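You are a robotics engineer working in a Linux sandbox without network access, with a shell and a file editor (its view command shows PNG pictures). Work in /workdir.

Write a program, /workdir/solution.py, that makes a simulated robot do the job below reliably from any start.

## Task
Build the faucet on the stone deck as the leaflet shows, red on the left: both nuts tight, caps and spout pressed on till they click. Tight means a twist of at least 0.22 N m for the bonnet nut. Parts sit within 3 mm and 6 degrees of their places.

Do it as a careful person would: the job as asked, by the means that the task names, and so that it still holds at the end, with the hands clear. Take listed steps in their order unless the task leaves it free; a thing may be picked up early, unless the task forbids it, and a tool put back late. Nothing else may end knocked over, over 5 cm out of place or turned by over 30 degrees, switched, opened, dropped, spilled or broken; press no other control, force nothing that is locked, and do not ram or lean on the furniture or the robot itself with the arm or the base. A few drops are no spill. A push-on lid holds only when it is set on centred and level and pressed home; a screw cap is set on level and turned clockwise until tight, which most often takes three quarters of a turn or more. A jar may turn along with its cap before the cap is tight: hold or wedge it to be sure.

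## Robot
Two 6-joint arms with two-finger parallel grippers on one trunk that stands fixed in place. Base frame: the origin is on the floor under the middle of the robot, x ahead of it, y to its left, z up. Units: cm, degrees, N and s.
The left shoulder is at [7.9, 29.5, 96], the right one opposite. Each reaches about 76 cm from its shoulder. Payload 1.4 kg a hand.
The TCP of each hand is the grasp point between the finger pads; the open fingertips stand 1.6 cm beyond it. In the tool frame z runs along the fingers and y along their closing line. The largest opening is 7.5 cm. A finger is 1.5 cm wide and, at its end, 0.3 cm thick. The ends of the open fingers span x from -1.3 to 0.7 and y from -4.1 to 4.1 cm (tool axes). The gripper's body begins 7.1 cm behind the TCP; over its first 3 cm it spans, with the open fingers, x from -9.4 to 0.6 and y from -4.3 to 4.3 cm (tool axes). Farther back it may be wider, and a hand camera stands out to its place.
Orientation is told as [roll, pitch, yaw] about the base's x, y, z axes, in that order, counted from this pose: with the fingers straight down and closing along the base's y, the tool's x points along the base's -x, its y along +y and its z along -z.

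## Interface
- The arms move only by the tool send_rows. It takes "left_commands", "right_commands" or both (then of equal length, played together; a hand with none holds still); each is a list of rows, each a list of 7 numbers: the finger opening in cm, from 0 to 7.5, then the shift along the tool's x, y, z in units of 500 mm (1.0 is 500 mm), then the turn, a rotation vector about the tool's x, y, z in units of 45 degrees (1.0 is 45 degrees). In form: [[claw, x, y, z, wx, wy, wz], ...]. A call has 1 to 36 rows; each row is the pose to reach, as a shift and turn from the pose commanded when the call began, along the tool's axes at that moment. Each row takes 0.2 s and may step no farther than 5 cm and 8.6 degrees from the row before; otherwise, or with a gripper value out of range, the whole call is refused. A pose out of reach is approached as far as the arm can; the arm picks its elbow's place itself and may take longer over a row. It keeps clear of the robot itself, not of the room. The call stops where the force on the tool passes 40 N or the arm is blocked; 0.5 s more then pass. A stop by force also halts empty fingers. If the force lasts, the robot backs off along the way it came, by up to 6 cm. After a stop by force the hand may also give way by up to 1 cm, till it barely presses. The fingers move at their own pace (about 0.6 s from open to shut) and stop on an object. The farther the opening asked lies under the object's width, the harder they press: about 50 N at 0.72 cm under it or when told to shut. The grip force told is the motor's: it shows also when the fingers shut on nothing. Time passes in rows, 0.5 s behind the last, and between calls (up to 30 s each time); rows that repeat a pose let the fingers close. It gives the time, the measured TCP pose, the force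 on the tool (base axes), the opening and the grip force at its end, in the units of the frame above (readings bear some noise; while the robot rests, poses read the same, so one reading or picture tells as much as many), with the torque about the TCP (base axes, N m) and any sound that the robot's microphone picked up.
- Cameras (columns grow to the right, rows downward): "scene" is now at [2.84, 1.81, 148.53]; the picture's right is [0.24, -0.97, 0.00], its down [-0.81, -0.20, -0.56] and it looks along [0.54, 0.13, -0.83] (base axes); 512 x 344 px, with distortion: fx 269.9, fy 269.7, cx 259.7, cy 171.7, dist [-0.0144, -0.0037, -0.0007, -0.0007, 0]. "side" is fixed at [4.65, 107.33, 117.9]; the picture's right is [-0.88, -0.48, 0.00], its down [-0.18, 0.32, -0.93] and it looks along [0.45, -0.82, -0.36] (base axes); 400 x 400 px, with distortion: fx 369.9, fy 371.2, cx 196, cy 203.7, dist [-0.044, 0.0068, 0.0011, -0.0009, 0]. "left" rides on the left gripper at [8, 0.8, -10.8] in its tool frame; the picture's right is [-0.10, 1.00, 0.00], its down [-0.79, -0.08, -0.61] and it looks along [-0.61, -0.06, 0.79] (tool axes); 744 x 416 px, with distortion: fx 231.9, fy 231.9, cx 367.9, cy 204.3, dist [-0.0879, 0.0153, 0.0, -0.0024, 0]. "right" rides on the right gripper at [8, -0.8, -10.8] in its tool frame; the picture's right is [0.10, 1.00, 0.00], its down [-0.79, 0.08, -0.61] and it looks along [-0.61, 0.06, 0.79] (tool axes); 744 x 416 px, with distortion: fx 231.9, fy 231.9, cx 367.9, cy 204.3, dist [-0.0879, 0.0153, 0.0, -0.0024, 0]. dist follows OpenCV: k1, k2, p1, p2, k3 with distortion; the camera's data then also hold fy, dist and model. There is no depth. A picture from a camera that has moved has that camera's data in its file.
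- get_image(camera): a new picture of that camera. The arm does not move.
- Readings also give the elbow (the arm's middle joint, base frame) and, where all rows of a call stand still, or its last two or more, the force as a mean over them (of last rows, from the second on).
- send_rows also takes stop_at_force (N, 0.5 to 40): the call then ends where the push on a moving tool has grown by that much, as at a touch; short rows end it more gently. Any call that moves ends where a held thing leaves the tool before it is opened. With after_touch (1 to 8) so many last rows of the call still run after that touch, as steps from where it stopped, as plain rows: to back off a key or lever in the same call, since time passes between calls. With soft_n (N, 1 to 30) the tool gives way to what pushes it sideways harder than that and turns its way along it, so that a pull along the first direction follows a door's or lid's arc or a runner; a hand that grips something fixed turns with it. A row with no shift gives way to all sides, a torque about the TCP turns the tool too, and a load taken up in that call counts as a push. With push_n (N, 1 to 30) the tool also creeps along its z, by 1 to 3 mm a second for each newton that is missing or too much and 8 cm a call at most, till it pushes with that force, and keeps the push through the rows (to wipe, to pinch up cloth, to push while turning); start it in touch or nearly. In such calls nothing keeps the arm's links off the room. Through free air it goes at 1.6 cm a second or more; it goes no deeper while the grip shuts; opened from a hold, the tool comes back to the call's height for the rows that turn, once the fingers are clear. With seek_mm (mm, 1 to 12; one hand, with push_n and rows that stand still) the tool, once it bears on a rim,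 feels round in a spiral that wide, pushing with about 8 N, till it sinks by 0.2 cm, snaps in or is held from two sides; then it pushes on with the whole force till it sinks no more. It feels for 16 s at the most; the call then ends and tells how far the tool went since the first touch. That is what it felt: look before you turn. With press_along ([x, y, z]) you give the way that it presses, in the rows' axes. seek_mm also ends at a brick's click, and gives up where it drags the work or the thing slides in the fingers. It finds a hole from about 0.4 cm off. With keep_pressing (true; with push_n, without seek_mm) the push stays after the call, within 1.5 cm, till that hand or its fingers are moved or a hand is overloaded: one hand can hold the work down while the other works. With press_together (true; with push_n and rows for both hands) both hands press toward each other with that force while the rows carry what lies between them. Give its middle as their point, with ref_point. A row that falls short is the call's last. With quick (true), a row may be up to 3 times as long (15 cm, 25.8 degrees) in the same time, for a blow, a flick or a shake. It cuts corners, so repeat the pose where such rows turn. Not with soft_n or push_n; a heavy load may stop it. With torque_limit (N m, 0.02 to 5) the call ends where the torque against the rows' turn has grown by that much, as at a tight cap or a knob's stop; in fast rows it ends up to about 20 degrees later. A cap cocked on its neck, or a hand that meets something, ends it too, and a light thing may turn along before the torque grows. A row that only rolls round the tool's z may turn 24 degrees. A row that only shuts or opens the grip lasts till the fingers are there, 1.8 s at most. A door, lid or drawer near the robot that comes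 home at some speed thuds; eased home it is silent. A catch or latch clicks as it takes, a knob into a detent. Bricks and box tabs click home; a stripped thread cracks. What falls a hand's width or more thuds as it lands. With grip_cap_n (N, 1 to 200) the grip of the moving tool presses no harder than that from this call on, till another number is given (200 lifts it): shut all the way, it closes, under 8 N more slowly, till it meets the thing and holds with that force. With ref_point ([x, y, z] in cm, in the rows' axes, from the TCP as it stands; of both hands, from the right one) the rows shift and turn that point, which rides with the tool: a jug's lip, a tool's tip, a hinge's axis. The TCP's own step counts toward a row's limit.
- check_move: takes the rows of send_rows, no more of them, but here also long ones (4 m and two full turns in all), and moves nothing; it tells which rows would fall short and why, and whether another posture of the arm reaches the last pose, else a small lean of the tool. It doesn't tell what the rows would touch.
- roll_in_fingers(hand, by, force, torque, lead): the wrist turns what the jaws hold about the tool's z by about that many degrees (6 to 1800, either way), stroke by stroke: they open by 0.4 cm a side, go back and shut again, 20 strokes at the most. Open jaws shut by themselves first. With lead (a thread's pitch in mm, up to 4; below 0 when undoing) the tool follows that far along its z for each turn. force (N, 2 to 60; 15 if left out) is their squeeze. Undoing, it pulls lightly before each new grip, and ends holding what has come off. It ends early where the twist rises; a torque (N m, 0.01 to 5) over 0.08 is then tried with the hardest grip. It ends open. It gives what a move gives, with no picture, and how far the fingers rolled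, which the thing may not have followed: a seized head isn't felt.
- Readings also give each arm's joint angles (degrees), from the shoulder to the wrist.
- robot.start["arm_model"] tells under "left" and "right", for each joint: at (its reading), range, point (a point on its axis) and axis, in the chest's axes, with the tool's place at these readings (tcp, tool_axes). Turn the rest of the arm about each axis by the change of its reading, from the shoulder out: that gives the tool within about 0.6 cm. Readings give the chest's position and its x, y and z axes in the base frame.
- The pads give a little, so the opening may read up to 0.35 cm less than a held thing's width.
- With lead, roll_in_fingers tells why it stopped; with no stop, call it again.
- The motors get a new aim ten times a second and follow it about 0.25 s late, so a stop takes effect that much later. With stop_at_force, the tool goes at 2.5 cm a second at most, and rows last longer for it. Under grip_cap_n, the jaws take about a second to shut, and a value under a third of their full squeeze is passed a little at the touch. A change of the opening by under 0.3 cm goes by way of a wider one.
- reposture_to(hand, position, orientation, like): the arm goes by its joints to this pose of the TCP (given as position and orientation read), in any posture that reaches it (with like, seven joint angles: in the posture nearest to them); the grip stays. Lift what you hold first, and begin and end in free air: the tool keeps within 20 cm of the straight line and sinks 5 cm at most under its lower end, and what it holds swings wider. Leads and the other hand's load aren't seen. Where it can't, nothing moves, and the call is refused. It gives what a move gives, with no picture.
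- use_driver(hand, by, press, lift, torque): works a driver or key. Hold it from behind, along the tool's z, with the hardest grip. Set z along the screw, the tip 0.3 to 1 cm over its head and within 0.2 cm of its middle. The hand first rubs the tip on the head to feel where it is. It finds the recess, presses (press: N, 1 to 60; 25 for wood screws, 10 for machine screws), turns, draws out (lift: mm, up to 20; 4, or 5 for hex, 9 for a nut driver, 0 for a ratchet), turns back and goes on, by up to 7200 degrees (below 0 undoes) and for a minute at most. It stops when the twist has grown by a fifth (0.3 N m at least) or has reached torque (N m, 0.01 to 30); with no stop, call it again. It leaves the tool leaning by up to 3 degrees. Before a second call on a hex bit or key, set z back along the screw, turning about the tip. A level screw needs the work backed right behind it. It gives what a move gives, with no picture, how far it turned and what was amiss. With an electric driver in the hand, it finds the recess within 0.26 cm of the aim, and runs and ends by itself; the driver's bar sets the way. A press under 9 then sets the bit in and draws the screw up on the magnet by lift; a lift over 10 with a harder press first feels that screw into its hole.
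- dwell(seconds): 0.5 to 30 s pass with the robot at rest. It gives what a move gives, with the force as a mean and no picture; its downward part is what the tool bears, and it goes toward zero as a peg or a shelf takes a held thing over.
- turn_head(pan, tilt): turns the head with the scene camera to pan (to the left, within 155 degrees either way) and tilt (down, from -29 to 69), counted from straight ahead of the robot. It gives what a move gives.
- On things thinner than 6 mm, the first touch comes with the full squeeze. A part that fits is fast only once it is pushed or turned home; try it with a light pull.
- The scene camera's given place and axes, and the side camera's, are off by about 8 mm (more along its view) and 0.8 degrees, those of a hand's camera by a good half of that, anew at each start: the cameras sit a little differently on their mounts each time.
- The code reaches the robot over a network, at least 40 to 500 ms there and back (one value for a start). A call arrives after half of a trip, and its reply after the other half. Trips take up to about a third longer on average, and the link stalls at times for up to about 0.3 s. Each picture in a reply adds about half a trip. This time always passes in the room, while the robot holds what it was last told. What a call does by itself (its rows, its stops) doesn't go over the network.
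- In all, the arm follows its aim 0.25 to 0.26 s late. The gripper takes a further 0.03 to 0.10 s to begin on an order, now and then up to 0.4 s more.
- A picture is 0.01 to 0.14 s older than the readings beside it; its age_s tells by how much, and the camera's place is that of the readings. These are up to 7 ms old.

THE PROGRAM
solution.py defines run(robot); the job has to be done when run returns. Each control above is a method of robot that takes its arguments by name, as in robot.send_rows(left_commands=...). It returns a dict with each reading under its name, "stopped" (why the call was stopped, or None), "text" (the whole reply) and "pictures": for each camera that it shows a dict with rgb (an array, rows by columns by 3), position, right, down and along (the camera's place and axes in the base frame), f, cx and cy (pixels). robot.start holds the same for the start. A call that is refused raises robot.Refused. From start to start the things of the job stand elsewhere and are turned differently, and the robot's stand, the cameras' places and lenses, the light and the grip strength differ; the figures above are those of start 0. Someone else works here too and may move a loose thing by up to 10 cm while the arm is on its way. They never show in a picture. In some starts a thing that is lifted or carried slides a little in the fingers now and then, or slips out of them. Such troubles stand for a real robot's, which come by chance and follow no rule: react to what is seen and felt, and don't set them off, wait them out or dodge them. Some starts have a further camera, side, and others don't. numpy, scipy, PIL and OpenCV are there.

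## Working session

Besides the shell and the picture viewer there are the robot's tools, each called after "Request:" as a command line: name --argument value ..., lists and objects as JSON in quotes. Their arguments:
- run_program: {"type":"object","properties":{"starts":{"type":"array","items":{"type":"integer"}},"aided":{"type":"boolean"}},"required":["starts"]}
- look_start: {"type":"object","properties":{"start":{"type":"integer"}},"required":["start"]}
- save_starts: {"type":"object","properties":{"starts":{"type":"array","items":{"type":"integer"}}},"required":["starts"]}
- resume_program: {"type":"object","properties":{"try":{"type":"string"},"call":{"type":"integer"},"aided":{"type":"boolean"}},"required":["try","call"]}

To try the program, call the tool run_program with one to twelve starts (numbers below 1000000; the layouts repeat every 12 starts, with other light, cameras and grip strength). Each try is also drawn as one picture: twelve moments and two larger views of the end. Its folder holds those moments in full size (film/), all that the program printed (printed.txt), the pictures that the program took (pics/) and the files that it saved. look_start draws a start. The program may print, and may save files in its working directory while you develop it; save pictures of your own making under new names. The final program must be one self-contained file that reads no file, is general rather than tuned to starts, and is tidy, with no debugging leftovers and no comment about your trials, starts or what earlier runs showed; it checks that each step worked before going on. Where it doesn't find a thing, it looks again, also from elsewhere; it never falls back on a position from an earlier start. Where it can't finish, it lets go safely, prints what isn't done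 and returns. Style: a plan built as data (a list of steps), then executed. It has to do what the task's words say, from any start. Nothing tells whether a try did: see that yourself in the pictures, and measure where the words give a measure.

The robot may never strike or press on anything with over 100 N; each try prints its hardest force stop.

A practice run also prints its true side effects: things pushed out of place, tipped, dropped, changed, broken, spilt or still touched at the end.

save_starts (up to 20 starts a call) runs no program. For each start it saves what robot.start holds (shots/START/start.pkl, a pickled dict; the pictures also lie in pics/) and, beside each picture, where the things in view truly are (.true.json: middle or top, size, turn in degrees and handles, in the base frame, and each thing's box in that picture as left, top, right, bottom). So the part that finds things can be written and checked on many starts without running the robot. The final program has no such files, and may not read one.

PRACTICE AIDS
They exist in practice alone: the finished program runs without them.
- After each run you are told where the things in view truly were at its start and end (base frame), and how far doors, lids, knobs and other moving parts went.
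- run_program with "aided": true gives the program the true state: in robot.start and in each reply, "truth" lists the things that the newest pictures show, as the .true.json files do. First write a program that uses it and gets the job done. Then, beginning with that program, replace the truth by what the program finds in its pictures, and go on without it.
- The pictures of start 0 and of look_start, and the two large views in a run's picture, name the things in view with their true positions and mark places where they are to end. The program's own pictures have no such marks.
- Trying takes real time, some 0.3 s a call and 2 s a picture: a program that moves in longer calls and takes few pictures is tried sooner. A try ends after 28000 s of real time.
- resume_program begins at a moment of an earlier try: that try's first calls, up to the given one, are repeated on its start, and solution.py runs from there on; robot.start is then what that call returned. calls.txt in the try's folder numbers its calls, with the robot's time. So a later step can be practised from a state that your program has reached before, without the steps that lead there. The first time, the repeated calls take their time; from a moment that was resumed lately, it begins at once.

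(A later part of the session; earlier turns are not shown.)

```bash
cd /workdir && cat src/80_scene.py src/30_things.py
```

```text
# ----------------------------------------------------------------------------------------------
# The scene: where the things are, and how pictures tell it.
# ----------------------------------------------------------------------------------------------

class Thing:
    """Its pose in the belief is given from its holder: an arm, another thing, or (None) the floor.
    rest is its pose over the floor that it last rested on. Without one, it is as it was laid out."""

    def __init__(self, kind, rest=None):
        self.kind, self.holder = kind, None
        self.rest, self.on_stand = (frame(Z * kind.raised), True) if rest is None else (rest, False)

    @property
    def shape(self):
        return self.kind.shape + self.kind.stand if self.on_stand else self.kind.shape

    @property
    def plain(self):
        """How well it matches a clear picture of it. A dark stand shows better than any part."""
        return 0.8 if self.on_stand and self.kind.has_stand else self.kind.plain

    @property
    def fallen(self):
        return self.rest[2, 2] < 0.9

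    @property
    def lying(self):
        return abs(self.rest[2, 2]) < 0.9

    @property
    def fitted(self):
        return isinstance(self.holder, Thing)


@dataclass(eq=False)
class Shot:
    """A view with the arm that took it (None for the head), as that arm then stood."""
    view: View
    arm: Arm = None
    q: np.ndarray = None
    gap: float = 0.0


def grid(lo, hi, gap):
    """Points all over a rectangle of the bench."""
    return np.stack(np.meshgrid(*(np.arange(a, b, gap) for a, b in zip(lo, hi)), [BENCH_Z]), axis=-1)[:, :, 0]


WORK_AREA = (20, -60), (86, 84)


class Scene:
    def __init__(self):
        self.deck, self.trays, self.rings = Thing(DECK), [Thing(TRAY), Thing(TRAY)], [Thing(RING), Thing(RING)]
        self.parts = [Thing(kind) for kind in PARTS]
        self.things = [self.deck, *self.trays, *self.rings, *self.parts]
        self.belief = Belief([(side, name) for side in SIDES for name in Arm.UNKNOWNS] + ["head", *self.things])
        self.empty_stands, self.last_seen, self.letdowns = {}, {}, []
        self.foreseen = {}  # while a later grip is planned: where things will be by then

    def known(self, things=None):
        return [thing for thing in (self.things if things is None else things) if thing in self.belief.poses]

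    def base(self, holder):
        if holder is None:
            return self.belief.fixed(np.eye(4))
        return holder.hand() if isinstance(holder, Arm) else self.estimate(holder)

    def estimate(self, thing):
        return self.base(thing.holder) @ self.belief.frame(thing)

    def pose(self, thing):
        pose = self.belief.poses[thing]
        return pose if thing.holder is None else self.base(thing.holder).pose @ pose

    def foot(self, thing):
        return self.pose(thing)[:3, 3]

    def hand_over(self, thing, holder, noise):
        """From now on the thing moves with this holder."""
        self.belief.assign(thing, self.base(holder).inverse() @ self.estimate(thing), noise)
        thing.holder = holder

    def forget(self, thing):
        self.last_seen[thing] = self.foot(thing)
        thing.holder = None
        del self.belief.poses[thing]

    def give_up(self, thing):
        """The thing is not where it was believed to be."""
        self.letdowns.append((thing.kind, self.pose(thing)))
        self.forget(thing)

    def distrust(self, kind, pose):
        """How often such a thing was sought in vain in this pose."""
        return sum(other is kind and norm((pose - tried)[:3, 3]) < 1 and pose[:3, 2] @ tried[:3, 2] > 0.8
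                   for other, tried in self.letdowns)

    def floor(self, points, slab=True):
        """The height of the bench, tray or slab under each point."""
        heights = np.full(np.shape(points)[:-1], BENCH_Z)
        for thing in self.known(self.trays + [self.deck] * slab):
            half, top = (SLAB_HALF, SLAB_TOP) if thing is self.deck else (TRAY_HALF, TRAY_FLOOR)
            within = (abs(apply(inverse(self.pose(thing)), points)[..., :2]) < half).all(-1)
            heights = np.where(within, BENCH_Z + top, heights)
        return heights

    def room(self, feet, others):
        """How much free space there is round things that stand at these feet."""
        rooms = [np.min([shape.distance(feet + Z * height) for height in (0.3, 2.0, 5.0)], axis=0)
                 for shape in (Shape(others.cones), others)]
        return np.where(feet[..., 2] > BENCH_Z + SLAB_TOP / 2, *rooms)

    def solids(self, without=(), keep=lambda thing, foot: True, later=False):
        poses = {thing: self.foreseen[thing] if later and thing in self.foreseen else self.pose(thing)
                 for thing in self.known() if thing not in without}
        return joined([Shape()] + [thing.kind.stand.moved(pose) for thing, pose in self.empty_stands.items()]
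                      + [thing.shape.moved(pose) for thing, pose in poses.items() if keep(thing, pose[:3, 3])])

    def camera(self, shot):
        """The shot's camera as now believed. The view is put there."""
        mount = self.belief.frame((shot.arm.side, "mount") if shot.arm else "head")
        camera = shot.arm.hand(shot.q) @ mount if shot.arm else mount
        shot.view.pose = camera.pose
        return camera

    def blind(self, shot):
        return (fingers(shot.gap) + PALM).moved(shot.arm.hand(shot.q).pose) if shot.arm else Shape()

    def screens(self, shot, point, without):
        """What may hide a thing at this point from the shot."""
        ray = point - shot.view.eye

        def in_the_way(thing, foot):
            along = np.clip((foot - shot.view.eye) @ ray / (ray @ ray), 0, 1)
            return thing is self.deck or thing.kind is not TRAY and (
                without is self.deck or norm(foot - shot.view.eye - along * ray) < 6 + thing.kind.height)

        other_arm = isinstance(without.holder, Arm) and without.holder is not shot.arm
        return self.blind(shot) + self.solids([without], in_the_way) + (without.holder.shape() if other_arm else Shape())

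    def calibrate(self, shot):
        """The fingers' outline tells how the camera sits on the hand."""
        mount, view = self.belief.frame((shot.arm.side, "mount")), shot.view
        view.pose = mount.pose
        H = -mount.about(view.eye)
        before = H @ self.belief.cov @ H.T + spread(0.02, 0.05)
        match = locate(view, fingers(shot.gap), np.eye(4), before, view.eye)
        if match.score > 0.5:
            self.belief.learn(H, before, step_between(np.eye(4), match.pose, view.eye), match.spread)

    def match(self, shot, thing, estimate, extra=0.0, heeded=FAST_PAINTS):
        """Look for the thing near this estimate. Gives the match and what it would teach the belief."""
        camera, kind = self.camera(shot), thing.kind
        pivot = apply(estimate.pose, Z * kind.height / 2)
        H = estimate.about(pivot) - camera.about(pivot)
        ray = pivot - shot.view.eye
        shift, tilt = ((0.001, 0.001, 0.002), 0.1) if kind is DECK else ((0.002, 0.002, 0.05 if kind is SPOUT else 0.012), 1.0)
        before = H @ self.belief.cov @ H.T + spread(np.array(shift) * norm(ray), tilt, turn_onto(Z, ray)) + extra
        match = locate(shot.view, thing.shape, estimate.pose, before, pivot, self.screens(shot, pivot, thing), heeded)
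        return match, (H, before, step_between(estimate.pose, match.pose, pivot), match.spread)

    def observe(self, shot, thing, upset=None, heeded=FAST_PAINTS):
        """Mend the belief from a shot. Tells whether the thing was there, or None if it is out of sight.
        upset is the covariance of a shift that the thing may or may not have made since it was last seen."""
        match, lesson = self.match(shot, thing, self.estimate(thing), heeded=heeded)
        if match.share < (0.12 if thing is self.deck else 0.25):
            return None
        least = thing.kind.faint * (0.8 if thing.holder else 1.0)
        if upset is not None and match.score < 1.8 * thing.kind.faint:
            self.belief.blur(thing, upset)
            other, other_lesson = self.match(shot, thing, self.estimate(thing))
            if other.score > max(match.score + 0.06, least, 0.8 * thing.kind.plain * thing.kind.large):
                match, lesson = other, other_lesson
            else:
                self.belief.blur(thing, -upset)
        if match.score > least:
            self.belief.learn(*lesson)
        return match.score > least

    def pinch(self, thing, arm, pad):
        """The arm's fingers have shut on the thing at its point pad: that lies midway between them, and its axis along them."""
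        self.hand_over(thing, arm, spread((0.07, 0.3, 0.07), 1.5) + spread(0, (0, 0, 3), inverse(arm.hand().pose)[:3, :3]))
        held = self.belief.frame(thing)
        point, axis = apply(held.pose, pad), held.pose[:3, 2]
        H = np.array([held.about(point)[1], cross(axis, Y) @ held.about(point)[3:]])
        before = H @ self.belief.cov @ H.T + np.diag([0.02, 0.5]) ** 2
        self.belief.learn(H, before, -np.array([point[1], math.degrees(axis[1])]), np.zeros((2, 2)))

    def likeness(self, shot, thing, spots):
        """How much the shot looks like the thing resting at each spot, and at what yaw."""
        self.camera(shot)
        kind, long = thing.kind, thing.kind.large or thing.lying and thing.kind.height > 7
        view, middle = shot.view.halved() if long else shot.view, apply(thing.rest, Z * kind.height / 2)
        near = np.flatnonzero(view.shows(spots + middle) & (norm(spots - view.eye) < (62 if shot.arm else 150)))
        uv = view.project(spots[near] + middle)
        _, tiles = np.unique(uv // (20 if long else 40) @ (1, 1000), return_inverse=True)
        period = 360 if thing.lying else kind.period or 1
        yaws = np.arange(0, period, 5 if kind.large else 10 if long or kind is HANDLE else 30)
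        scores = np.zeros((len(spots), len(yaws)), np.float32)
        for inside in (tiles == tile for tile in range(tiles.max(initial=-1) + 1)):
            anchor = spots[near[inside]].mean(0)
            slides = uv[inside] - view.project(anchor + middle)
            reach = np.ceil(abs(slides).max(0)).astype(int) + 1
            for i, yaw in enumerate(yaws):
                sketch = Sketch(view, thing.shape.moved(upright(anchor, yaw) @ thing.rest))
                if len(sketch.points) < 8 or sketch.share < 0.5:
                    break
                table = cv2.GaussianBlur(sketch.scores(view, np.eye(4), reach), (0, 0), 0.6)
                scores[near[inside], i] = sample(table, (slides + reach)[None])[0]
                if scores[near[inside]].max() < 0.08:
                    break
        return scores.max(1), yaws[scores.argmax(1)]

    def suggestions(self, shots, thing, area, count):
        """The poses on the bench where the shots agree best that the thing rests."""
        kind = thing.kind
        spots = grid(*area, 0.7 if kind.large else 0.3)
        size, spots = spots.shape[:2], spots.reshape(-1, 3)
        spots[:, 2] = self.floor_for(thing, spots)
        scores, yaws = map(np.array, zip(*(self.likeness(shot, thing, spots) for shot in shots)))
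        nearby = np.array([cv2.dilate(score.reshape(size), np.ones((5, 5))).ravel() for score in scores])
        agreed, poses = nearby.max(0) * 0.3 + np.sort(nearby, axis=0)[-2:].mean(0) * 0.7, []
        while len(poses) < count and agreed.max() > 0.15:
            gaps = norm(spots - spots[agreed.argmax()])
            agreed[gaps < kind.radius + 1] = 0
            shot, i = np.unravel_index((scores * (gaps < 1.5)).argmax(), scores.shape)
            flips = [upright(spots[i], yaws[shot, i] + flip) @ thing.rest for flip in (0, 180)]
            if self.is_free(thing, flips[0]):
                poses += flips[:1 + (kind is DECK or thing.lying)]
        return poses

    def floor_for(self, thing, points):
        return BENCH_Z if thing.kind.large else self.floor(points)

    def is_free(self, thing, pose):
        """Whether nothing else is known to be there."""
        if thing.kind is TRAY:
            return all(norm(self.foot(tray) - pose[:3, 3]) > 20 for tray in self.known(self.trays))
        if thing.lying:
            return np.mean(self.solids().distance(apply(pose, thing.shape.skin)) < 0.02) < 0.25
        others = self.solids(keep=lambda other, _: other.kind is not TRAY)
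        return self.room((pose @ inverse(thing.rest))[:3, 3], others) > 0.6 * thing.kind.radius

    def resting(self, thing, shift):
        """How unsure the pose of a thing is that was found on the bench."""
        if thing.kind.large:
            return spread((shift, shift, 0.05), (0.15, 0.15, 5))
        if thing.lying:
            return spread((shift, shift, 0.2), (3, 3, 10))
        return spread((shift, shift, 0.12), (3, 3, 10) if thing.kind is HANDLE else (1, 1, 12))

    def ranges(self, shots, point):
        """The shots that show the point, the nearest first, each with its distance."""
        ranges = {shot: norm(self.camera(shot).pose[:3, 3] - point) for shot in shots}
        return {shot: ranges[shot] for shot in sorted(shots, key=ranges.get) if shot.view.shows(point, 10)}

    def weigh(self, thing, pose, shots):
        """How well the nearest shots bear out that the thing rests about there, and where just."""
        doubt, merits, weights = self.resting(thing, 0.8), [], []
        for shot, distance in self.ranges(shots, apply(pose, Z * thing.kind.height / 2)).items():
            if len(merits) < 3:
                match, _ = self.match(shot, thing, self.belief.fixed(pose), doubt, PAINTS)
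                if match.share > 0.4:
                    merits.append(match.score / thing.plain)
                    weights.append(match.share ** 2 / distance ** 3)
                    if merits[-1] > 0.45:
                        pose, doubt = match.pose, match.spread + self.resting(thing, 0.2) * 0.3
        return np.average(merits, weights=weights) if merits else 0.0, pose

    def guises(self, thing):
        """The thing in each way that it may be resting now."""
        if thing not in self.last_seen:
            return [Thing(thing.kind)]
        return [Thing(thing.kind)] * (thing.on_stand and thing.kind.has_stand) + [Thing(thing.kind, rest) for rest in thing.kind.rests]

    def find(self, things, shots, area=WORK_AREA):
        """Look for things whose places are unknown. Tells whether all were found."""
        missing = {kind: [thing for thing in things if thing.kind is kind and thing not in self.belief.poses]
                   for kind in (thing.kind for thing in things)}
        offers = []
        for kind, alike in missing.items():
            for guise in max(map(self.guises, alike), key=len, default=()):
                count = len(alike) + (10 if guise.lying or kind is HANDLE else 3)
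                for pose in self.suggestions(shots[:1] if kind.large else shots, guise, area, count):
                    merit, pose = self.weigh(guise, pose, shots)
                    if merit > (0.45 if guise.fallen else 0.6):
                        offers.append((merit - 0.05 * guise.fallen - 0.2 * self.distrust(kind, pose), guise, pose))
        for _, guise, pose in sorted(offers, key=lambda offer: -offer[0]):
            if missing[guise.kind] and self.is_free(guise, pose):
                thing = missing[guise.kind].pop(0)
                thing.rest, thing.on_stand = guise.rest, guise.on_stand
                self.settle(thing, pose)
                for shot in shots if guise.kind.large else list(self.ranges(shots, pose[:3, 3]))[:3]:
                    self.observe(shot, thing, heeded=PAINTS)
        return not any(missing.values())

    def settle(self, thing, pose):
        """The thing rests on the floor, in about this pose."""
        under = pose @ inverse(thing.rest)
        spot = under[:3, 3] * (1, 1, 0)
        thing.holder, pose = None, upright(spot + Z * self.floor_for(thing, spot), heading(under[:3, 0])) @ thing.rest
        self.belief.assign(thing, self.belief.fixed(pose), self.resting(thing, 2.0 if thing is self.deck else 0.6))


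# ----------------------------------------------------------------------------------------------
# The things of the job. Each stands on its own origin with its axis along z.
# The deck's x runs to its back, its y to its left as seen from the front.
# ----------------------------------------------------------------------------------------------

BENCH_Z = 74.0
SLAB_HALF, SLAB_TOP = np.array([6.45, 15.95]), 6.6
POSTS = {"hot": (-1.0, 10.2), "cold": (-1.0, -10.2), "shank": (-1.0, 0.0), "guide": (3.8, 0.0)}
TRAY_HALF, TRAY_FLOOR, TRAY_RIM = np.array([16.0, 11.85]), 0.4, 1.0


def on_post(post, height):
    return frame((*POSTS[post], SLAB_TOP + height))


def deck():
    valve = lathe((0, 2.1, 1.4, 1.4, BRASS, "fh", 1.0))
    return (box((*-SLAB_HALF, SLAB_TOP - 1.9), (*SLAB_HALF, SLAB_TOP - 0.05), shown=True) + painted(SLAB_HALF, SLAB_TOP, WHITE)
            + box((-6, 11.5, 0), (6, 15.5, 4.6)) + box((-6, -15.5, 0), (6, -11.5, 4.6))
            + valve.moved(on_post("hot", 0)) + valve.moved(on_post("cold", 0))
            + lathe((0, 5.55, 0.8, 0.8, BRASS, "f"), (5.55, 5.8, 0.8, 0.55, BARE, "h")).moved(on_post("shank", 0))
            + lathe((0, 3.1, 0.83, 0.83, BARE, "fh")).moved(on_post("guide", 0)))


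def tray():
    """Only its rim: the floor counts as a part of the bench."""
    rims = []
    for yaw, (ahead, aside) in zip((0, 90, 180, 270), [TRAY_HALF, TRAY_HALF[::-1]] * 2):
        corners = list(itertools.product((ahead - 0.35, ahead), (0.5 - aside, aside - 0.5), (0, TRAY_RIM)))
        rims.append(block(apply(upright((0, 0, 0), yaw), corners), [(4, 6), (5, 7)]))
    return joined(rims) + painted(TRAY_HALF, TRAY_FLOOR, SKY)


def cartridge(colour):
    return lathe((0, 0.45, 0.98, 0.98, BARE, "f"), (0.45, 2.14, 0.98, 0.98, BARE, "f"), (2.14, 2.38, 1.31, 1.31, BARE, "fh"),
                 (2.38, 4.8, 0.8, 0.8, colour, "fh"), (4.8, 7.72, 0.43, 0.43, BRASS, "h"))


def index_cap(colour):
    return lathe((0, 0.85, 1.095, 1.095, BARE, "f"), (0.85, 1.2, 1.095, 1.095, BARE, "f"), (1.2, 1.46, 1.095, 0.89, colour, "h"))


def cross_handle():
    arm = lathe((1.0, 2.9, 0.49, 0.49, BARE, ""), (2.9, 3.23, 0.68, 0.68, BARE, "f"), (3.23, 3.36, 0.68, 0.57, BARE, "h"))
    arm = arm.moved(frame(Z * 1.35, turn(Y * 90))) + Shape(marks=[(x, 0, 2.18 if x < 1 else 1.85, WHITE) for x in (0.8, 1.8, 2.5)])
    return lathe((0, 2.17, 1.16, 1.16, STEEL, "fh", 0.44)) + joined([arm.moved(upright(0, yaw)) for yaw in (0, 90, 180, 270)])


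SPOUT_ARC = 4.17
AT_OUTLET = frame((-2 * SPOUT_ARC, 0, 0))


def spout():
    arc = [(SPOUT_ARC * (math.cos(a) - 1), 0, 8.77 + SPOUT_ARC * math.sin(a)) for a in np.linspace(0, np.pi, 11)]
    return (lathe((0, 3.9, 1.41, 1.41, BARE, "fh")) + tube([(0, 0, 3.9)] + arc, 1.06)
            + lathe((7.3, 8.9, 1.12, 1.12, BARE, "fh")).moved(AT_OUTLET))


@dataclass(frozen=True)
class Grip:
    """The fingers close across a part's axis, leaning from it."""
    tip: float  # how high over its foot their tips go
    width: float
    cost: float = 0.0  # how much less sure this is than the part's best grip
    spins: tuple = ()  # the only ways that the hand may be turned about the part's axis
    short: float = 0.0  # how far short of that axis the pads close
    lean: float = 0.0
    bite: float = 0.0  # for a fallen part: how far the tips pass its axis, which they do at the height tip

    @property
    def opening(self):
        return min(self.width + 1.8, FULLY_OPEN)

    @cached_property
    def pose(self):
        R = leaning(0, self.lean)
        if self.bite:
            return frame(Z * self.tip - R @ (FINGER_END - Z * self.bite), R)
        return frame((-self.short, 0, self.tip + (R @ (PAD - FINGERTIP))[2]) - R @ PAD, R)


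UPRIGHT = np.eye(4)


def upside_down(height):
    return frame(Z * height, turn(X * 180))


def on_its_side(middle, radius, slope=0.0, spin=0.0):
    return frame(Z * radius, turn(Y * (90 - slope))) @ upright(-Z * middle, spin)


@dataclass(frozen=True, eq=False)
class Kind:
    name: str
    shape: Shape
    height: float
    radius: float
    plain: float  # how well its shape matches a clear picture of it, with all its paints
    faint: float  # the least match that tells it from the background, with its fast paints alone
    grips: tuple = ()
    period: float = 0.0  # the turn that leaves it looking the same, or 0 if it is round
    stand: Shape = Shape()  # what it rests on or in till it is first taken
    raised: float = 0.0  # how high that stand holds it
    sunk: float = 0.0  # how far it has to rise to be free of that stand
    squeeze: float = 200.0  # the hardest grip that it takes, in N
    hollow: bool = False  # whether a fingertip finds a hold in its top
    slender: bool = False  # whether the hand that holds it sees too little of it
    rests: tuple = (UPRIGHT,)  # its poses over a floor that it has fallen on
    waists: tuple = ()  # where it can be gripped then
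    tilts: tuple = ()  # tilts from which it drops back on its foot

    @property
    def large(self):
        return self.radius > 5

    @property
    def has_stand(self):
        return len(self.stand.cones) > 0


SQUARELY = 0, 90, 180, 270
DECK = Kind("deck", deck(), 12.4, 6.5, 0.75, 0.42, period=360)
TRAY = Kind("tray", tray(), TRAY_RIM, 11.0, 0.7, 0.35, period=180)
RING = Kind("empty holder", lathe((0, 1.0, 1.6, 1.6, DARK, "fh", 1.09)), 1.0, 1.6, 0.8, 0.45)
RED_CARTRIDGE = Kind("red cartridge", cartridge(RED), 7.72, 1.3, 0.58, 0.38, (Grip(2.8, 1.6), Grip(5.4, 0.86, 1.5)),
                     rests=(UPRIGHT, on_its_side(3.86, 1.55, 8.5), on_its_side(3.86, 1.06, -9.3)),
                     waists=(Grip(3.8, 1.6), Grip(6.3, 0.86, 1.0)))
BLUE_CARTRIDGE = replace(RED_CARTRIDGE, name="blue cartridge", shape=cartridge(BLUE))
NUT = Kind("bonnet nut", lathe((0, 1.78, 1.845, 1.845, BRASS, "fh", 0.89)), 1.78, 1.85, 0.8, 0.45,
           (Grip(0.45, 3.65), Grip(0.85, 3.65, 2.0)), hollow=True,
           rests=(UPRIGHT, on_its_side(0.89, 1.845)), waists=(Grip(0.89, 3.65),), tilts=(22, 42))
TALL_BASE = Kind("tall base", lathe((0, 1.15, 2.72, 2.37, BARE, "f"), (1.15, 3.28, 2.37, 2.37, BARE, "h"),
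                                    (3.28, 4.68, 2.37, 1.36, STEEL, "h", 0.89)), 4.68, 2.72, 0.8, 0.34,
                 (Grip(1.35, 4.74), Grip(2.3, 4.74, 1.5), Grip(2.3, 4.74, 3.0, short=0.5)), hollow=True,
                 rests=(UPRIGHT, on_its_side(2.34, 2.46, -6), upside_down(4.68)), waists=(Grip(2.3, 4.74),), tilts=(18, 32))
HANDLE = Kind("cross handle", cross_handle(), 2.17, 2.4, 0.5, 0.24,
              (Grip(0.45, 6.72, 0.0, SQUARELY), Grip(1.15, 6.72, 3.0, SQUARELY)), period=90,
              rests=(UPRIGHT, upside_down(2.17)), waists=(Grip(1.35, 6.72, 0.0, SQUARELY),), tilts=(45, 65))
RED_CAP = Kind("red index cap", index_cap(RED), 1.46, 1.1, 0.75, 0.43, (Grip(0.35, 2.19), Grip(0.72, 2.19, 3.0)),
               rests=(UPRIGHT, on_its_side(0.73, 1.095), upside_down(1.46)), waists=(Grip(0.7, 2.19),), tilts=(20, 38))
BLUE_CAP = replace(RED_CAP, name="blue index cap", shape=index_cap(BLUE))
GASKET = Kind("gasket", lathe((0, 0.5, 2.75, 2.75, DARK, "fh", 0.835)), 0.5, 2.75, 0.8, 0.42,
              (Grip(-0.45, 5.45), Grip(0.02, 5.45, 5.0)),
              stand=lathe((-0.9, 0, 2.0, 2.0, BARE, "")), raised=0.9, squeeze=12.0)
LOW_BASE = Kind("low base", lathe((0, 1.2, 2.69, 2.69, BARE, "fh"), (1.2, 2.1, 2.69, 1.79, STEEL, "h", 0.83)),
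                2.1, 2.69, 0.8, 0.34, (Grip(0.3, 5.3), Grip(0.72, 5.3, 3.0), Grip(0.6, 5.3, 4.5, short=0.45)), hollow=True,
                rests=(UPRIGHT, on_its_side(1.05, 2.69), upside_down(2.1)), waists=(Grip(0.6, 5.3),), tilts=(35, 60))
ROD = Kind("lift rod", lathe((0, 9.4, 0.3, 0.3, BARE, "h")), 9.4, 1.16, 0.55, 0.38,
           (Grip(4.5, 0.6), Grip(6.5, 0.6, 0.3), Grip(7.8, 0.6, 2.0)), stand=lathe((0, 2.5, 1.16, 1.16, DARK, "fh")), sunk=2.5,
           slender=True, rests=(on_its_side(4.7, 0.3),), waists=(Grip(5.6, 0.6), Grip(7.6, 0.6, 0.3)))
ROD_CAP = Kind("white rod cap", lathe((0, 1.04, 0.78, 0.78, BARE, "f"), (1.04, 1.98, 0.87, 0.87, WHITE, "f"),
                                      (1.98, 2.2, 0.87, 0.55, WHITE, "h")), 2.2, 0.87, 0.68, 0.23, (Grip(0.75, 1.7),),
               rests=(UPRIGHT, on_its_side(1.1, 0.87, 3)), waists=(Grip(1.4, 1.7),), tilts=(14, 25))
SPOUT = Kind("spout", spout(), 14.0, 1.41, 0.55, 0.27,
             (Grip(4.6, 2.12), Grip(8.8, 2.12, 0.5, (0,), 0.15), Grip(8.8, 2.12, 0.5, (180,), -0.15),
              Grip(10.6, 2.12, 2.0, (0,), 1.1), Grip(10.6, 2.12, 2.0, (180,), -1.1)), period=360,
             stand=lathe((0, 7.3, 1.0, 1.0, DARK, "f")).moved(AT_OUTLET) + lathe((0, 3.1, 0.75, 0.75, BARE, "")), sunk=3.5,
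             slender=True, rests=(on_its_side(7, 1.3, -2, 90), on_its_side(7, 1.3, -2, -90)), waists=(Grip(5.8, 2.12), Grip(8.0, 2.12)))
PARTS = (RED_CARTRIDGE, BLUE_CARTRIDGE, NUT, NUT, TALL_BASE, TALL_BASE, HANDLE, HANDLE, RED_CAP, BLUE_CAP,
         GASKET, LOW_BASE, ROD, ROD_CAP, SPOUT)
```

```bash
cd /workdir && cat src/40_vision.py src/70_arm.py src/60_belief.py; grep -n -i "rod" src/20_shapes.py
```

```text
# ----------------------------------------------------------------------------------------------
# Vision: shapes are matched to pictures by their edges and their paints.
# ----------------------------------------------------------------------------------------------

def ramp(value, none, full):
    return np.clip((value - none) / (full - none), 0, 1)


WOOD = np.array([228, 188, 137])
# Steel mirrors what is around it, so its entry tells what cannot be steel and counts against a match.
PAINTS = {
    DARK: lambda r, g, b: ramp(np.maximum(np.maximum(r, g), b), 130, 60),
    RED: lambda r, g, b: ramp(r / g, 1.6, 2.3),
    BLUE: lambda r, g, b: ramp(b / np.maximum(r, g), 1.15, 1.5),
    BRASS: lambda r, g, b: ramp(b / g, 0.7, 0.5) * ramp(r / g, 1.9, 1.6),
    WHITE: lambda r, g, b: ramp(np.minimum(b, r), 170, 205),
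    SKY: lambda r, g, b: ramp(b / r, 0.85, 1.0),
    STEEL: lambda r, g, b: np.maximum(ramp(np.maximum(r, b), 110, 60), ramp(np.minimum(b / g, np.minimum(g / r, r / b)), 0.65, 0.45)),
}
FAST_PAINTS = DARK, RED, BLUE, BRASS, SKY  # these look the same in the shade of the hand


def sample(image, uv, how=cv2.INTER_LINEAR):
    return cv2.remap(image, uv.astype(np.float32), None, how, borderMode=cv2.BORDER_REPLICATE)


class View:
    """A picture with its camera."""
    BINS, MARGIN = 8, 72

    def __init__(self, picture):
        u, _, vt = np.linalg.svd(np.array([picture["right"], picture["down"], picture["along"]], float).T)
        self.pose = frame(picture["position"], u @ vt)
        self.focal = np.array([picture["f"], picture.get("fy", picture["f"])], float)
        self.centre = np.array([picture["cx"], picture["cy"]], float)
        self.lens = [float(k) for k in picture.get("dist", np.zeros(5))]
        self.rgb = np.asarray(picture["rgb"], np.uint8)
        self.size = np.array(self.rgb.shape[1::-1])

    def halved(self):
        small = object.__new__(View)
        small.pose, small.lens, small.rgb = self.pose, self.lens, cv2.pyrDown(self.rgb)
        small.focal, small.centre, small.size = self.focal / 2, self.centre / 2, np.array(small.rgb.shape[1::-1])
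        return small

    @property
    def eye(self):
        return self.pose[:3, 3]

    def project(self, points):
        local = (points - self.eye) @ self.pose[:3, :3]
        flat = (local[..., 0] + 1j * local[..., 1]) / np.maximum(local[..., 2], 0.35 * norm(local) + 1e-9)
        k1, k2, p1, p2, k3 = self.lens
        r2, skew = abs(flat) ** 2, complex(p2, p1)
        bent = flat * (1 + r2 * (k1 + r2 * (k2 + r2 * k3)) + skew.conjugate() * flat) + 2 * skew * r2
        return np.asarray(bent)[..., None].view(float) * self.focal + self.centre

    def jacobian(self, points):
        """Pixels per cm of each point's shift: n x 2 x 3."""
        uv = self.project(points[:, None] + 0.01 * np.eye(4, 3))
        return (uv[:, :3] - uv[:, 3:]).transpose(0, 2, 1) * 100

    def shows(self, points, margin=3):
        uv = self.project(points)
        return ((uv > margin) & (uv < self.size - 1 - margin)).all(-1)

    def exposed(self):
        """The picture with its brightness and colour cast evened out by the wood of the bench."""
        pixels = self.rgb[::3, ::3].reshape(-1, 3).astype(float)
        r, g, b = pixels.T
        bright = max(np.percentile(r, 90), 100)
        wood = (r > 0.7 * bright) & (abs(b - 0.55 * r) < 0.25 * r) & (abs(g - 0.79 * r) < 0.19 * r)
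        return self.rgb * np.float32(WOOD / np.median(pixels[wood], axis=0) if wood.mean() > 0.05 else 235 / bright)

    @cached_property
    def signal(self):
        """Brightness and two colour differences, scaled so that edges of each count alike."""
        return cv2.transform(np.sqrt(self.exposed() + 20), 22 * np.array([[0.33, 0.34, 0.33], [1, -1, 0], [0.45, 0.45, -0.9]]))

    @cached_property
    def maps(self):
        """How well each pixel shows an edge across each direction, then each paint: 0 to 255."""
        smooth = cv2.GaussianBlur(self.signal, (0, 0), 0.6)
        gx, gy = (cv2.Sobel(smooth, cv2.CV_32F, *order, scale=0.125) for order in ((1, 0), (0, 1)))
        xx, xy, yy = (cv2.transform(a * b, np.ones((1, 3))) for a, b in ((gx, gx), (gx, gy), (gy, gy)))
        strength, even, odd = np.sqrt(xx + yy), xx - yy, 2 * xy
        scale = 1 / ((cv2.magnitude(even, odd) * strength + 1e-3) * (strength + 2.5 + 0.6 * cv2.blur(strength, (9, 9))))
        maps = [np.maximum(even * math.cos(phi) + odd * math.sin(phi), 0) ** 2 * scale
                for phi in np.arange(self.BINS) * 2 * math.pi / self.BINS]
        colours = cv2.split(cv2.GaussianBlur(self.exposed(), (0, 0), 0.6) + np.float32(8))
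        maps += [paint(*colours) for paint in PAINTS.values()]
        return np.array([np.pad(cv2.convertScaleAbs(image, alpha=255), self.MARGIN) for image in maps])


class Sketch:
    """What a view would show of a shape: edge points and painted points, less those hidden."""

    def __init__(self, view, shape, others=Shape(), gap_px=3.0, heeded=PAINTS):
        points, directions = shape.edges(view.eye, gap_px / view.focal[0])
        patches, paints = shape.patches(view.eye)
        spots, count = np.vstack([points, patches]), len(points)
        own = ~shape.hides(spots, view.eye)
        shown = own & view.shows(spots)
        shown[shown] = ~others.hides(spots[shown], view.eye)
        self.share = shown[:count].sum() / max(own[:count].sum(), 1)
        self.points, self.directions = points[shown[:count]], directions[shown[:count]]
        painted = {paint: patches[shown[count:] & (paints == paint)] for paint in heeded}
        self.painted = {paint: spots for paint, spots in painted.items() if len(spots) >= 3}

    def trace(self, view, move):
        """The edge points after the move: in space, in the picture, and their normals there."""
        points, ahead = apply(move, [self.points, self.points + 0.02 * self.directions])
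        uv, onward = view.project(np.array([points, ahead]))
        return points, uv, unit(onward - uv)[:, ::-1] * (1, -1)

    def scores(self, view, move, reach):
        """How well the sketch matches when it is moved and then slid by up to reach pixels."""
        _, uv, normals = self.trace(view, move)
        groups = [(np.round(np.arctan2(normals[:, 1], normals[:, 0]) / np.pi * view.BINS) % view.BINS, uv, 1.0)]
        for paint, points in self.painted.items():
            weight = -0.5 if paint == STEEL else 0.35 / len(self.painted.keys() - {STEEL})
            groups.append((view.BINS + paint, view.project(apply(move, points)), weight))
            if paint == WHITE:
                groups += [(view.BINS + foreign, groups[-1][1], -0.5) for foreign in (RED, BLUE)]
            if paint not in (DARK, STEEL):
                hull = cv2.convexHull(uv.astype(np.float32))[:, 0]
                groups.append((view.BINS + paint, hull + 2.5 * unit(hull - hull.mean(0)), -weight))
        layers = np.concatenate([np.zeros(len(spots)) + layer for layer, spots, _ in groups]).astype(int)
        weights = np.concatenate([np.full(len(spots), weight / len(spots) / 255, np.float32) for _, spots, weight in groups])
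        u, v = (np.vstack([spots for _, spots, _ in groups]).round().clip(0, view.size - 1) + view.MARGIN - reach).astype(int).T
        side = 2 * reach[1] + 1, 2 * reach[0] + 1
        windows = np.lib.stride_tricks.sliding_window_view(view.maps, side, axis=(1, 2))
        return (weights @ windows[layers, v, u].reshape(len(u), -1).astype(np.float32)).reshape(side)


@dataclass
class Match:
    pose: np.ndarray
    score: float = 0.0
    spread: np.ndarray = None
    share: float = 0.0


def edge_offsets(view, uv, normals, reach):
    """For each point: how far along its normal the nearest clear edge lies, and how clear it is."""
    steps = np.arange(-reach - 1, reach + 1.01, 0.5)
    line = uv[:, None] + steps[:, None] * normals[:, None]
    along = normals[:, None, ::-1] * (1, -1)
    lines = np.vstack([line - along, line, line + along])
    colours = sample(view.signal, lines, cv2.INTER_CUBIC).reshape(3, *line.shape[:2], 3).sum(0) / 3
    slope, steps = norm(colours[:, 2:] - colours[:, :-2]), steps[1:-1]
    left, here, right = slope[:, :-2], slope[:, 1:-1], slope[:, 2:]
    merit = (here >= left) * (here > right) * np.sqrt(here) * np.exp(-(steps[1:-1] / reach) ** 2)
    at = np.arange(len(uv)), merit.argmax(1)
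    fine = 0.25 * (left[at] - right[at]) / np.minimum(left[at] - 2 * here[at] + right[at], -1e-6)
    return steps[1:-1][at[1]] + fine.clip(-0.3, 0.3), (merit[at] > 0) * ramp(here[at], 2.0, 14.0)


def refine(view, sketch, start, guess, doubt, pivot, reaches):
    """Pull the sketch (drawn at the pose start) onto the picture's edges, held back by the guess."""
    pose, sure = start, np.linalg.inv(doubt)
    for reach in reaches:
        points, uv, normals = sketch.trace(view, pose @ inverse(start))
        offsets, clear = edge_offsets(view, uv, normals, reach)
        J = (normals[:, None] @ view.jacobian(points) @ step_jacobian(points - pivot))[:, 0]
        strayed, step = step_between(guess, pose, pivot), np.zeros(6)
        for _ in range(3):
            weight = clear / (1 + ((offsets - J @ step) / (0.3 * reach)) ** 2) * min(1.0, 60 / len(uv)) / 0.5 ** 2
            H = J.T @ (J * weight[:, None]) + sure
            step = np.linalg.solve(H, J.T @ (weight * offsets) - sure @ strayed)
        pose = nudged(pose, step, pivot)
    return pose, np.linalg.inv(H)


def locate(view, shape, guess, doubt, pivot, others=Shape(), heeded=FAST_PAINTS):
    """Find a shape near its guessed pose. doubt is the covariance of the guess about the pivot."""
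    sketch = Sketch(view, shape.moved(guess), others, 4.0, heeded)
    if len(sketch.points) < 10:
        return Match(guess, 0.0, doubt)
    each = view.jacobian(sketch.points) @ step_jacobian(sketch.points - pivot)
    J = each.mean(0)
    seen = J @ doubt @ J.T + np.eye(2)
    gain, sure = doubt @ J.T @ np.linalg.inv(seen), np.linalg.inv(doubt)
    reach = np.clip(3 * np.sqrt(np.diag(seen)), 3, 70).astype(int)
    slides = np.stack(np.meshgrid(*(np.arange(-r, r + 1) for r in reach)), axis=-1)
    cost = 0.008 * dot(slides @ np.linalg.inv(seen), slides)
    draws = np.random.default_rng(0).standard_normal((48, 6)) @ np.linalg.cholesky(doubt).T
    draws[0] = 0
    draws -= draws @ (gain @ J).T
    normals = sketch.trace(view, np.eye(4))[2]
    warp = np.std((normals[:, None] @ each)[:, 0] @ draws.T)
    found = []
    for step in draws[:math.ceil(8 * warp ** 2)]:
        scores = cv2.GaussianBlur(sketch.scores(view, nudged(np.eye(4), step, pivot), reach), (0, 0), 0.8) - cost
        found.append((scores.max(), step + gain @ slides.reshape(-1, 2)[scores.argmax()]))
    matches = []
    for _, step in sorted(found, key=lambda item: -item[0])[:3]:
        start = nudged(guess, step, pivot)
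        for reaches, gap in (((5, 3.5, 2.5), 4.0), ((2, 1.5, 1.5), 2.5)):
            sketch = Sketch(view, shape.moved(start), others, gap, heeded)
            if len(sketch.points) < 10:
                break
            drawn, (start, cov) = start, refine(view, sketch, start, guess, doubt, pivot, reaches)
        else:
            strayed = step_between(guess, start, pivot)
            score = sketch.scores(view, start @ inverse(drawn), np.zeros(2, int)).item()
            matches.append(Match(start, score - 0.002 * strayed @ sure @ strayed, cov, sketch.share))
    return max(matches, key=lambda match: match.score, default=Match(guess, 0.0, doubt))


# ----------------------------------------------------------------------------------------------
# An arm. Poses handed to it are true poses: it takes out what is known of its own errors.
# ----------------------------------------------------------------------------------------------

SLACK = 0.1  # what a move adds to a joint's error
FULLY_OPEN = 7.5
EASING = np.array([0.1, 0.3, 0.55, 0.8])  # the first and last rows' shares of the full speed: the links are springy


class Mishap(Exception):
    """Something went wrong that another try may mend."""


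class Arm:
    UNKNOWNS = ("offset", "flex", "slack", "mount")

    def __init__(self, robot, belief, side):
        self.robot, self.belief, self.side = robot, belief, side
        self.q, self.sounds = np.zeros(6), []
        self.take(robot.start)
        self.aim, self.aim_lost, self.claw = self.read, False, min(self.gap, FULLY_OPEN)
        belief.fade((side, "offset"), 0.0, 1.3)
        belief.fade((side, "flex"), 0.0, 0.8)
        mount = inverse(self.read) @ View(robot.start["pictures"][side]).pose
        belief.assign((side, "mount"), belief.fixed(mount), spread(0.42, 0.33))

    def take(self, reply):
        side, before = self.side, self.q
        axes = Rotation.from_euler("xyz", reply[side + "_orientation"], degrees=True).as_matrix() @ FINGERS_DOWN
        self.read = frame(reply[side + "_position"], axes)
        self.q = solve(side, self.read)[0]
        self.belief.fade((side, "slack"), math.exp(-norm(self.q - before) / 15), SLACK)
        self.gap, self.angles = reply[side + "_finger_gap"], reply[side + "_joint angles"]
        self.force, self.torque = np.array(reply[side + "_ft_force"]), np.array(reply[side + "_ft_torque"])
        self.listen(reply)

    def listen(self, reply):
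        """Note the sounds of things that click on or off, with the time and the place of the hand."""
        for heard in re.findall("heard:(.*)", reply.get("text", "")):
            self.sounds += [(reply["time"], self.read[:3, 3], word) for word in re.findall("snap|pop", heard)]

    def errors(self, q):
        """How the joints' errors at this posture follow from the unknowns."""
        offset, flex, slack = (self.belief.pick((self.side, name)) for name in self.UNKNOWNS[:3])
        return offset + gravity_load(*forward(self.side, q)[1:])[:, None] * flex + slack

    def hand(self, q=None):
        q = self.q if q is None else q
        errors = self.errors(q)
        pose, points, axes = forward(self.side, q + errors @ self.belief.mean)
        return Estimate(pose, np.c_[np.radians(cross(points, axes)), axes].T @ errors)

    def shape(self):
        hand = self.hand().pose
        return (fingers(round(self.gap, 1)) + PALM + BEHIND_PALM).moved(hand) + tube(links(self.side, hand[None])[0], LINK_RADIUS)

    def joints_for(self, pose):
        q, spare = solve(self.side, pose)
        if spare < min(LEAST_SPARE, solve(self.side, self.hand().pose)[1] - 0.05):
            raise Mishap(f"the {self.side} arm would be stretched too far")
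        return q - self.errors(q) @ self.belief.mean

    def play(self, aims, **options):
        """Send poses, as the motors count them, as rows. Tells why they were cut short, if they were."""
        for first in range(0, len(aims), 36):
            batch = aims[first:first + 36]
            steps = [inverse(self.aim) @ aim for aim in batch]
            rows = [[float(v) for v in (self.claw, *step[:3, 3] / 50, *turn_of(step[:3, :3]) / 45)] for step in steps]
            reply = self.robot.send_rows(**{self.side + "_commands": rows}, **options)
            self.take(reply)
            self.aim = batch[-1]
            if "push_n" in options:
                self.aim, self.aim_lost = frame(self.read[:3, 3], self.aim[:3, :3]), True
            short = step_between(self.aim, self.read, self.aim[:3, 3])
            if reply["stopped"] or norm(short[:3]) > 2.8 or norm(short[3:]) > 8:
                self.aim, self.aim_lost = self.read, True
                return reply["stopped"] or f"the {self.side} hand fell short"
        return None

    def find_aim(self):
        """Rows count from the commanded pose. Where a stop or a push has left that unknown, set it anew."""
        if self.aim_lost:
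            self.aim, self.aim_lost = self.read, False
            angles = Rotation.from_matrix(self.read[:3, :3] @ FINGERS_DOWN).as_euler("xyz", degrees=True)
            with contextlib.suppress(self.robot.Refused):
                self.take(self.robot.reposture_to(hand=self.side, position=self.read[:3, 3].tolist(),
                                                  orientation=angles.tolist(), like=self.angles))

    def follow(self, postures, pace=4.5, **options):
        """Pass through joint postures, easing off and in, at up to pace cm a row. A stretched arm needs time to settle."""
        postures = np.array([solve(self.side, self.aim)[0], *postures])
        aims = [forward(self.side, q)[0] for q in postures]
        steps = np.array([step_between(a, b, a[:3, 3]) for a, b in zip(aims, aims[1:])])
        bends = abs(np.diff(postures[:, :3], axis=0)).max(1)
        marks = np.r_[0, np.cumsum(np.max([norm(steps[:, :3]) / pace, norm(steps[:, 3:]) / 8, bends / pace / 1.3], axis=0) + 1e-6)]
        for count in itertools.count(1):
            speeds = np.append(EASING, 1)[np.minimum(np.minimum(np.arange(count), np.arange(count)[::-1]), len(EASING))]
            if speeds.sum() >= marks[-1]:
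                break
        passed = np.cumsum(speeds) / speeds.sum() * marks[-1]
        rows = np.transpose([np.interp(passed, marks, angles) for angles in postures.T])
        settling = int(min(marks[-1], 12 / max(solve(self.side, aims[-1])[1], 2)))
        return self.play([forward(self.side, q)[0] for q in rows] + aims[-1:] * settling, **options)

    def glide(self, goal, pace=2.5, **options):
        """Move in a straight line."""
        return self.follow([self.joints_for(pose) for pose in line(self.hand().pose, goal)], pace, **options)

    def nudge(self, shift, spin=(0, 0, 0), pivot=None, rows=1, rest=0, **options):
        """Move on from the present aim, so that the joints' trailing is kept as it is."""
        hand = self.hand().pose
        moved = [nudged(hand, np.r_[shift, spin] * min(k / rows, 1), hand[:3, 3] if pivot is None else pivot)
                 for k in range(1, rows + rest + 1)]
        q_aim = solve(self.side, self.aim)[0] - self.joints_for(hand)
        return self.play([forward(self.side, q_aim + self.joints_for(pose))[0] for pose in moved], **options)

    def align(self, goal, pivot, rise, rows=3, **options):
        """Nudge the hand by what it lacks of the goal at the pivot. In height, though, it goes just by this rise."""
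        step = step_between(self.hand().pose, goal, pivot)
        return self.nudge((*step[:2], rise), step[3:], pivot, rows, **options)

    def grip(self, claw, rows=1, **options):
        self.claw = claw
        return self.play([self.aim] * rows, **options)

    def downward(self, force):
        """The options that make a move press down."""
        return {"push_n": force, "press_along": (-self.hand().pose[2, :3]).tolist()}

    def press(self, force, rows, **options):
        return self.play([self.aim] * rows, **self.downward(force), **options)

    def look(self):
        reply = self.robot.get_image(camera=self.side)
        self.listen(reply)
        return View(reply["pictures"][self.side])


# ----------------------------------------------------------------------------------------------
# Belief: one Kalman filter over the arms' errors, the cameras' mounts and the poses of things.
# ----------------------------------------------------------------------------------------------

def carry(T):
    """Turns a step about the origin of the frame T into one about the origin that T is given from."""
    R = T[:3, :3]
    return np.block([[R, np.radians(cross(T[:3, 3], R.T).T)], [np.zeros((3, 3)), R]])


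@dataclass
class Estimate:
    """A pose, and its step about the origin for an error in each unknown."""
    pose: np.ndarray
    sway: np.ndarray

    def __matmul__(self, other):
        if isinstance(other, Estimate):
            return Estimate(self.pose @ other.pose, self.sway + carry(self.pose) @ other.sway)
        return Estimate(self.pose @ other, self.sway)

    def inverse(self):
        back = inverse(self.pose)
        return Estimate(back, -carry(back) @ self.sway)

    def about(self, pivot):
        return carry(frame(-pivot)) @ self.sway


class Belief:
    """Each name stands for six unknowns: a pose, or one number for each joint."""

    def __init__(self, names):
        self.slots = {name: slice(6 * i, 6 * i + 6) for i, name in enumerate(names)}
        self.mean, self.cov = np.zeros(6 * len(names)), np.zeros((6 * len(names),) * 2)
        self.poses = {}

    def pick(self, name):
        return np.eye(len(self.mean))[self.slots[name]]

    def fixed(self, pose):
        return Estimate(pose, np.zeros((6, len(self.mean))))

    def frame(self, name):
        return Estimate(self.poses[name], carry(frame(self.poses[name][:3, 3])) @ self.pick(name))

    def doubt(self, estimate, pivot):
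        return estimate.about(pivot) @ self.cov @ estimate.about(pivot).T

    def blur(self, name, noise):
        self.cov[self.slots[name], self.slots[name]] += noise

    def fade(self, name, keep, sigma):
        """Forget part of what is known of these unknowns."""
        slot = self.slots[name]
        self.mean[slot] *= keep
        self.cov[slot] *= keep
        self.cov[:, slot] *= keep
        self.blur(name, np.diag((1 - keep ** 2) * sigma ** 2 * np.ones(6)))

    def assign(self, name, estimate, noise):
        change = np.eye(len(self.mean))
        change[self.slots[name]] = estimate.about(estimate.pose[:3, 3])
        self.poses[name], self.cov = estimate.pose, change @ self.cov @ change.T
        self.blur(name, noise)

    def learn(self, H, before, step, after):
        """A measurement moved H by step, and narrowed its covariance from before to after."""
        gain = self.cov @ H.T @ np.linalg.inv(before)
        self.cov = self.cov - gain @ (before - after) @ gain.T
        self.cov = (self.cov + self.cov.T) / 2
        change = gain @ step
        self.mean += change
        for name, pose in self.poses.items():
            self.poses[name] = nudged(pose, change[self.slots[name]], pose[:3, 3])
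152:    return block(list(itertools.product(*zip(lo, hi))), lines)
157:    return Shape(marks=[(*half * share, height, paint) for share in itertools.product((-0.8, -0.3, 0.3, 0.8), repeat=2)])
```

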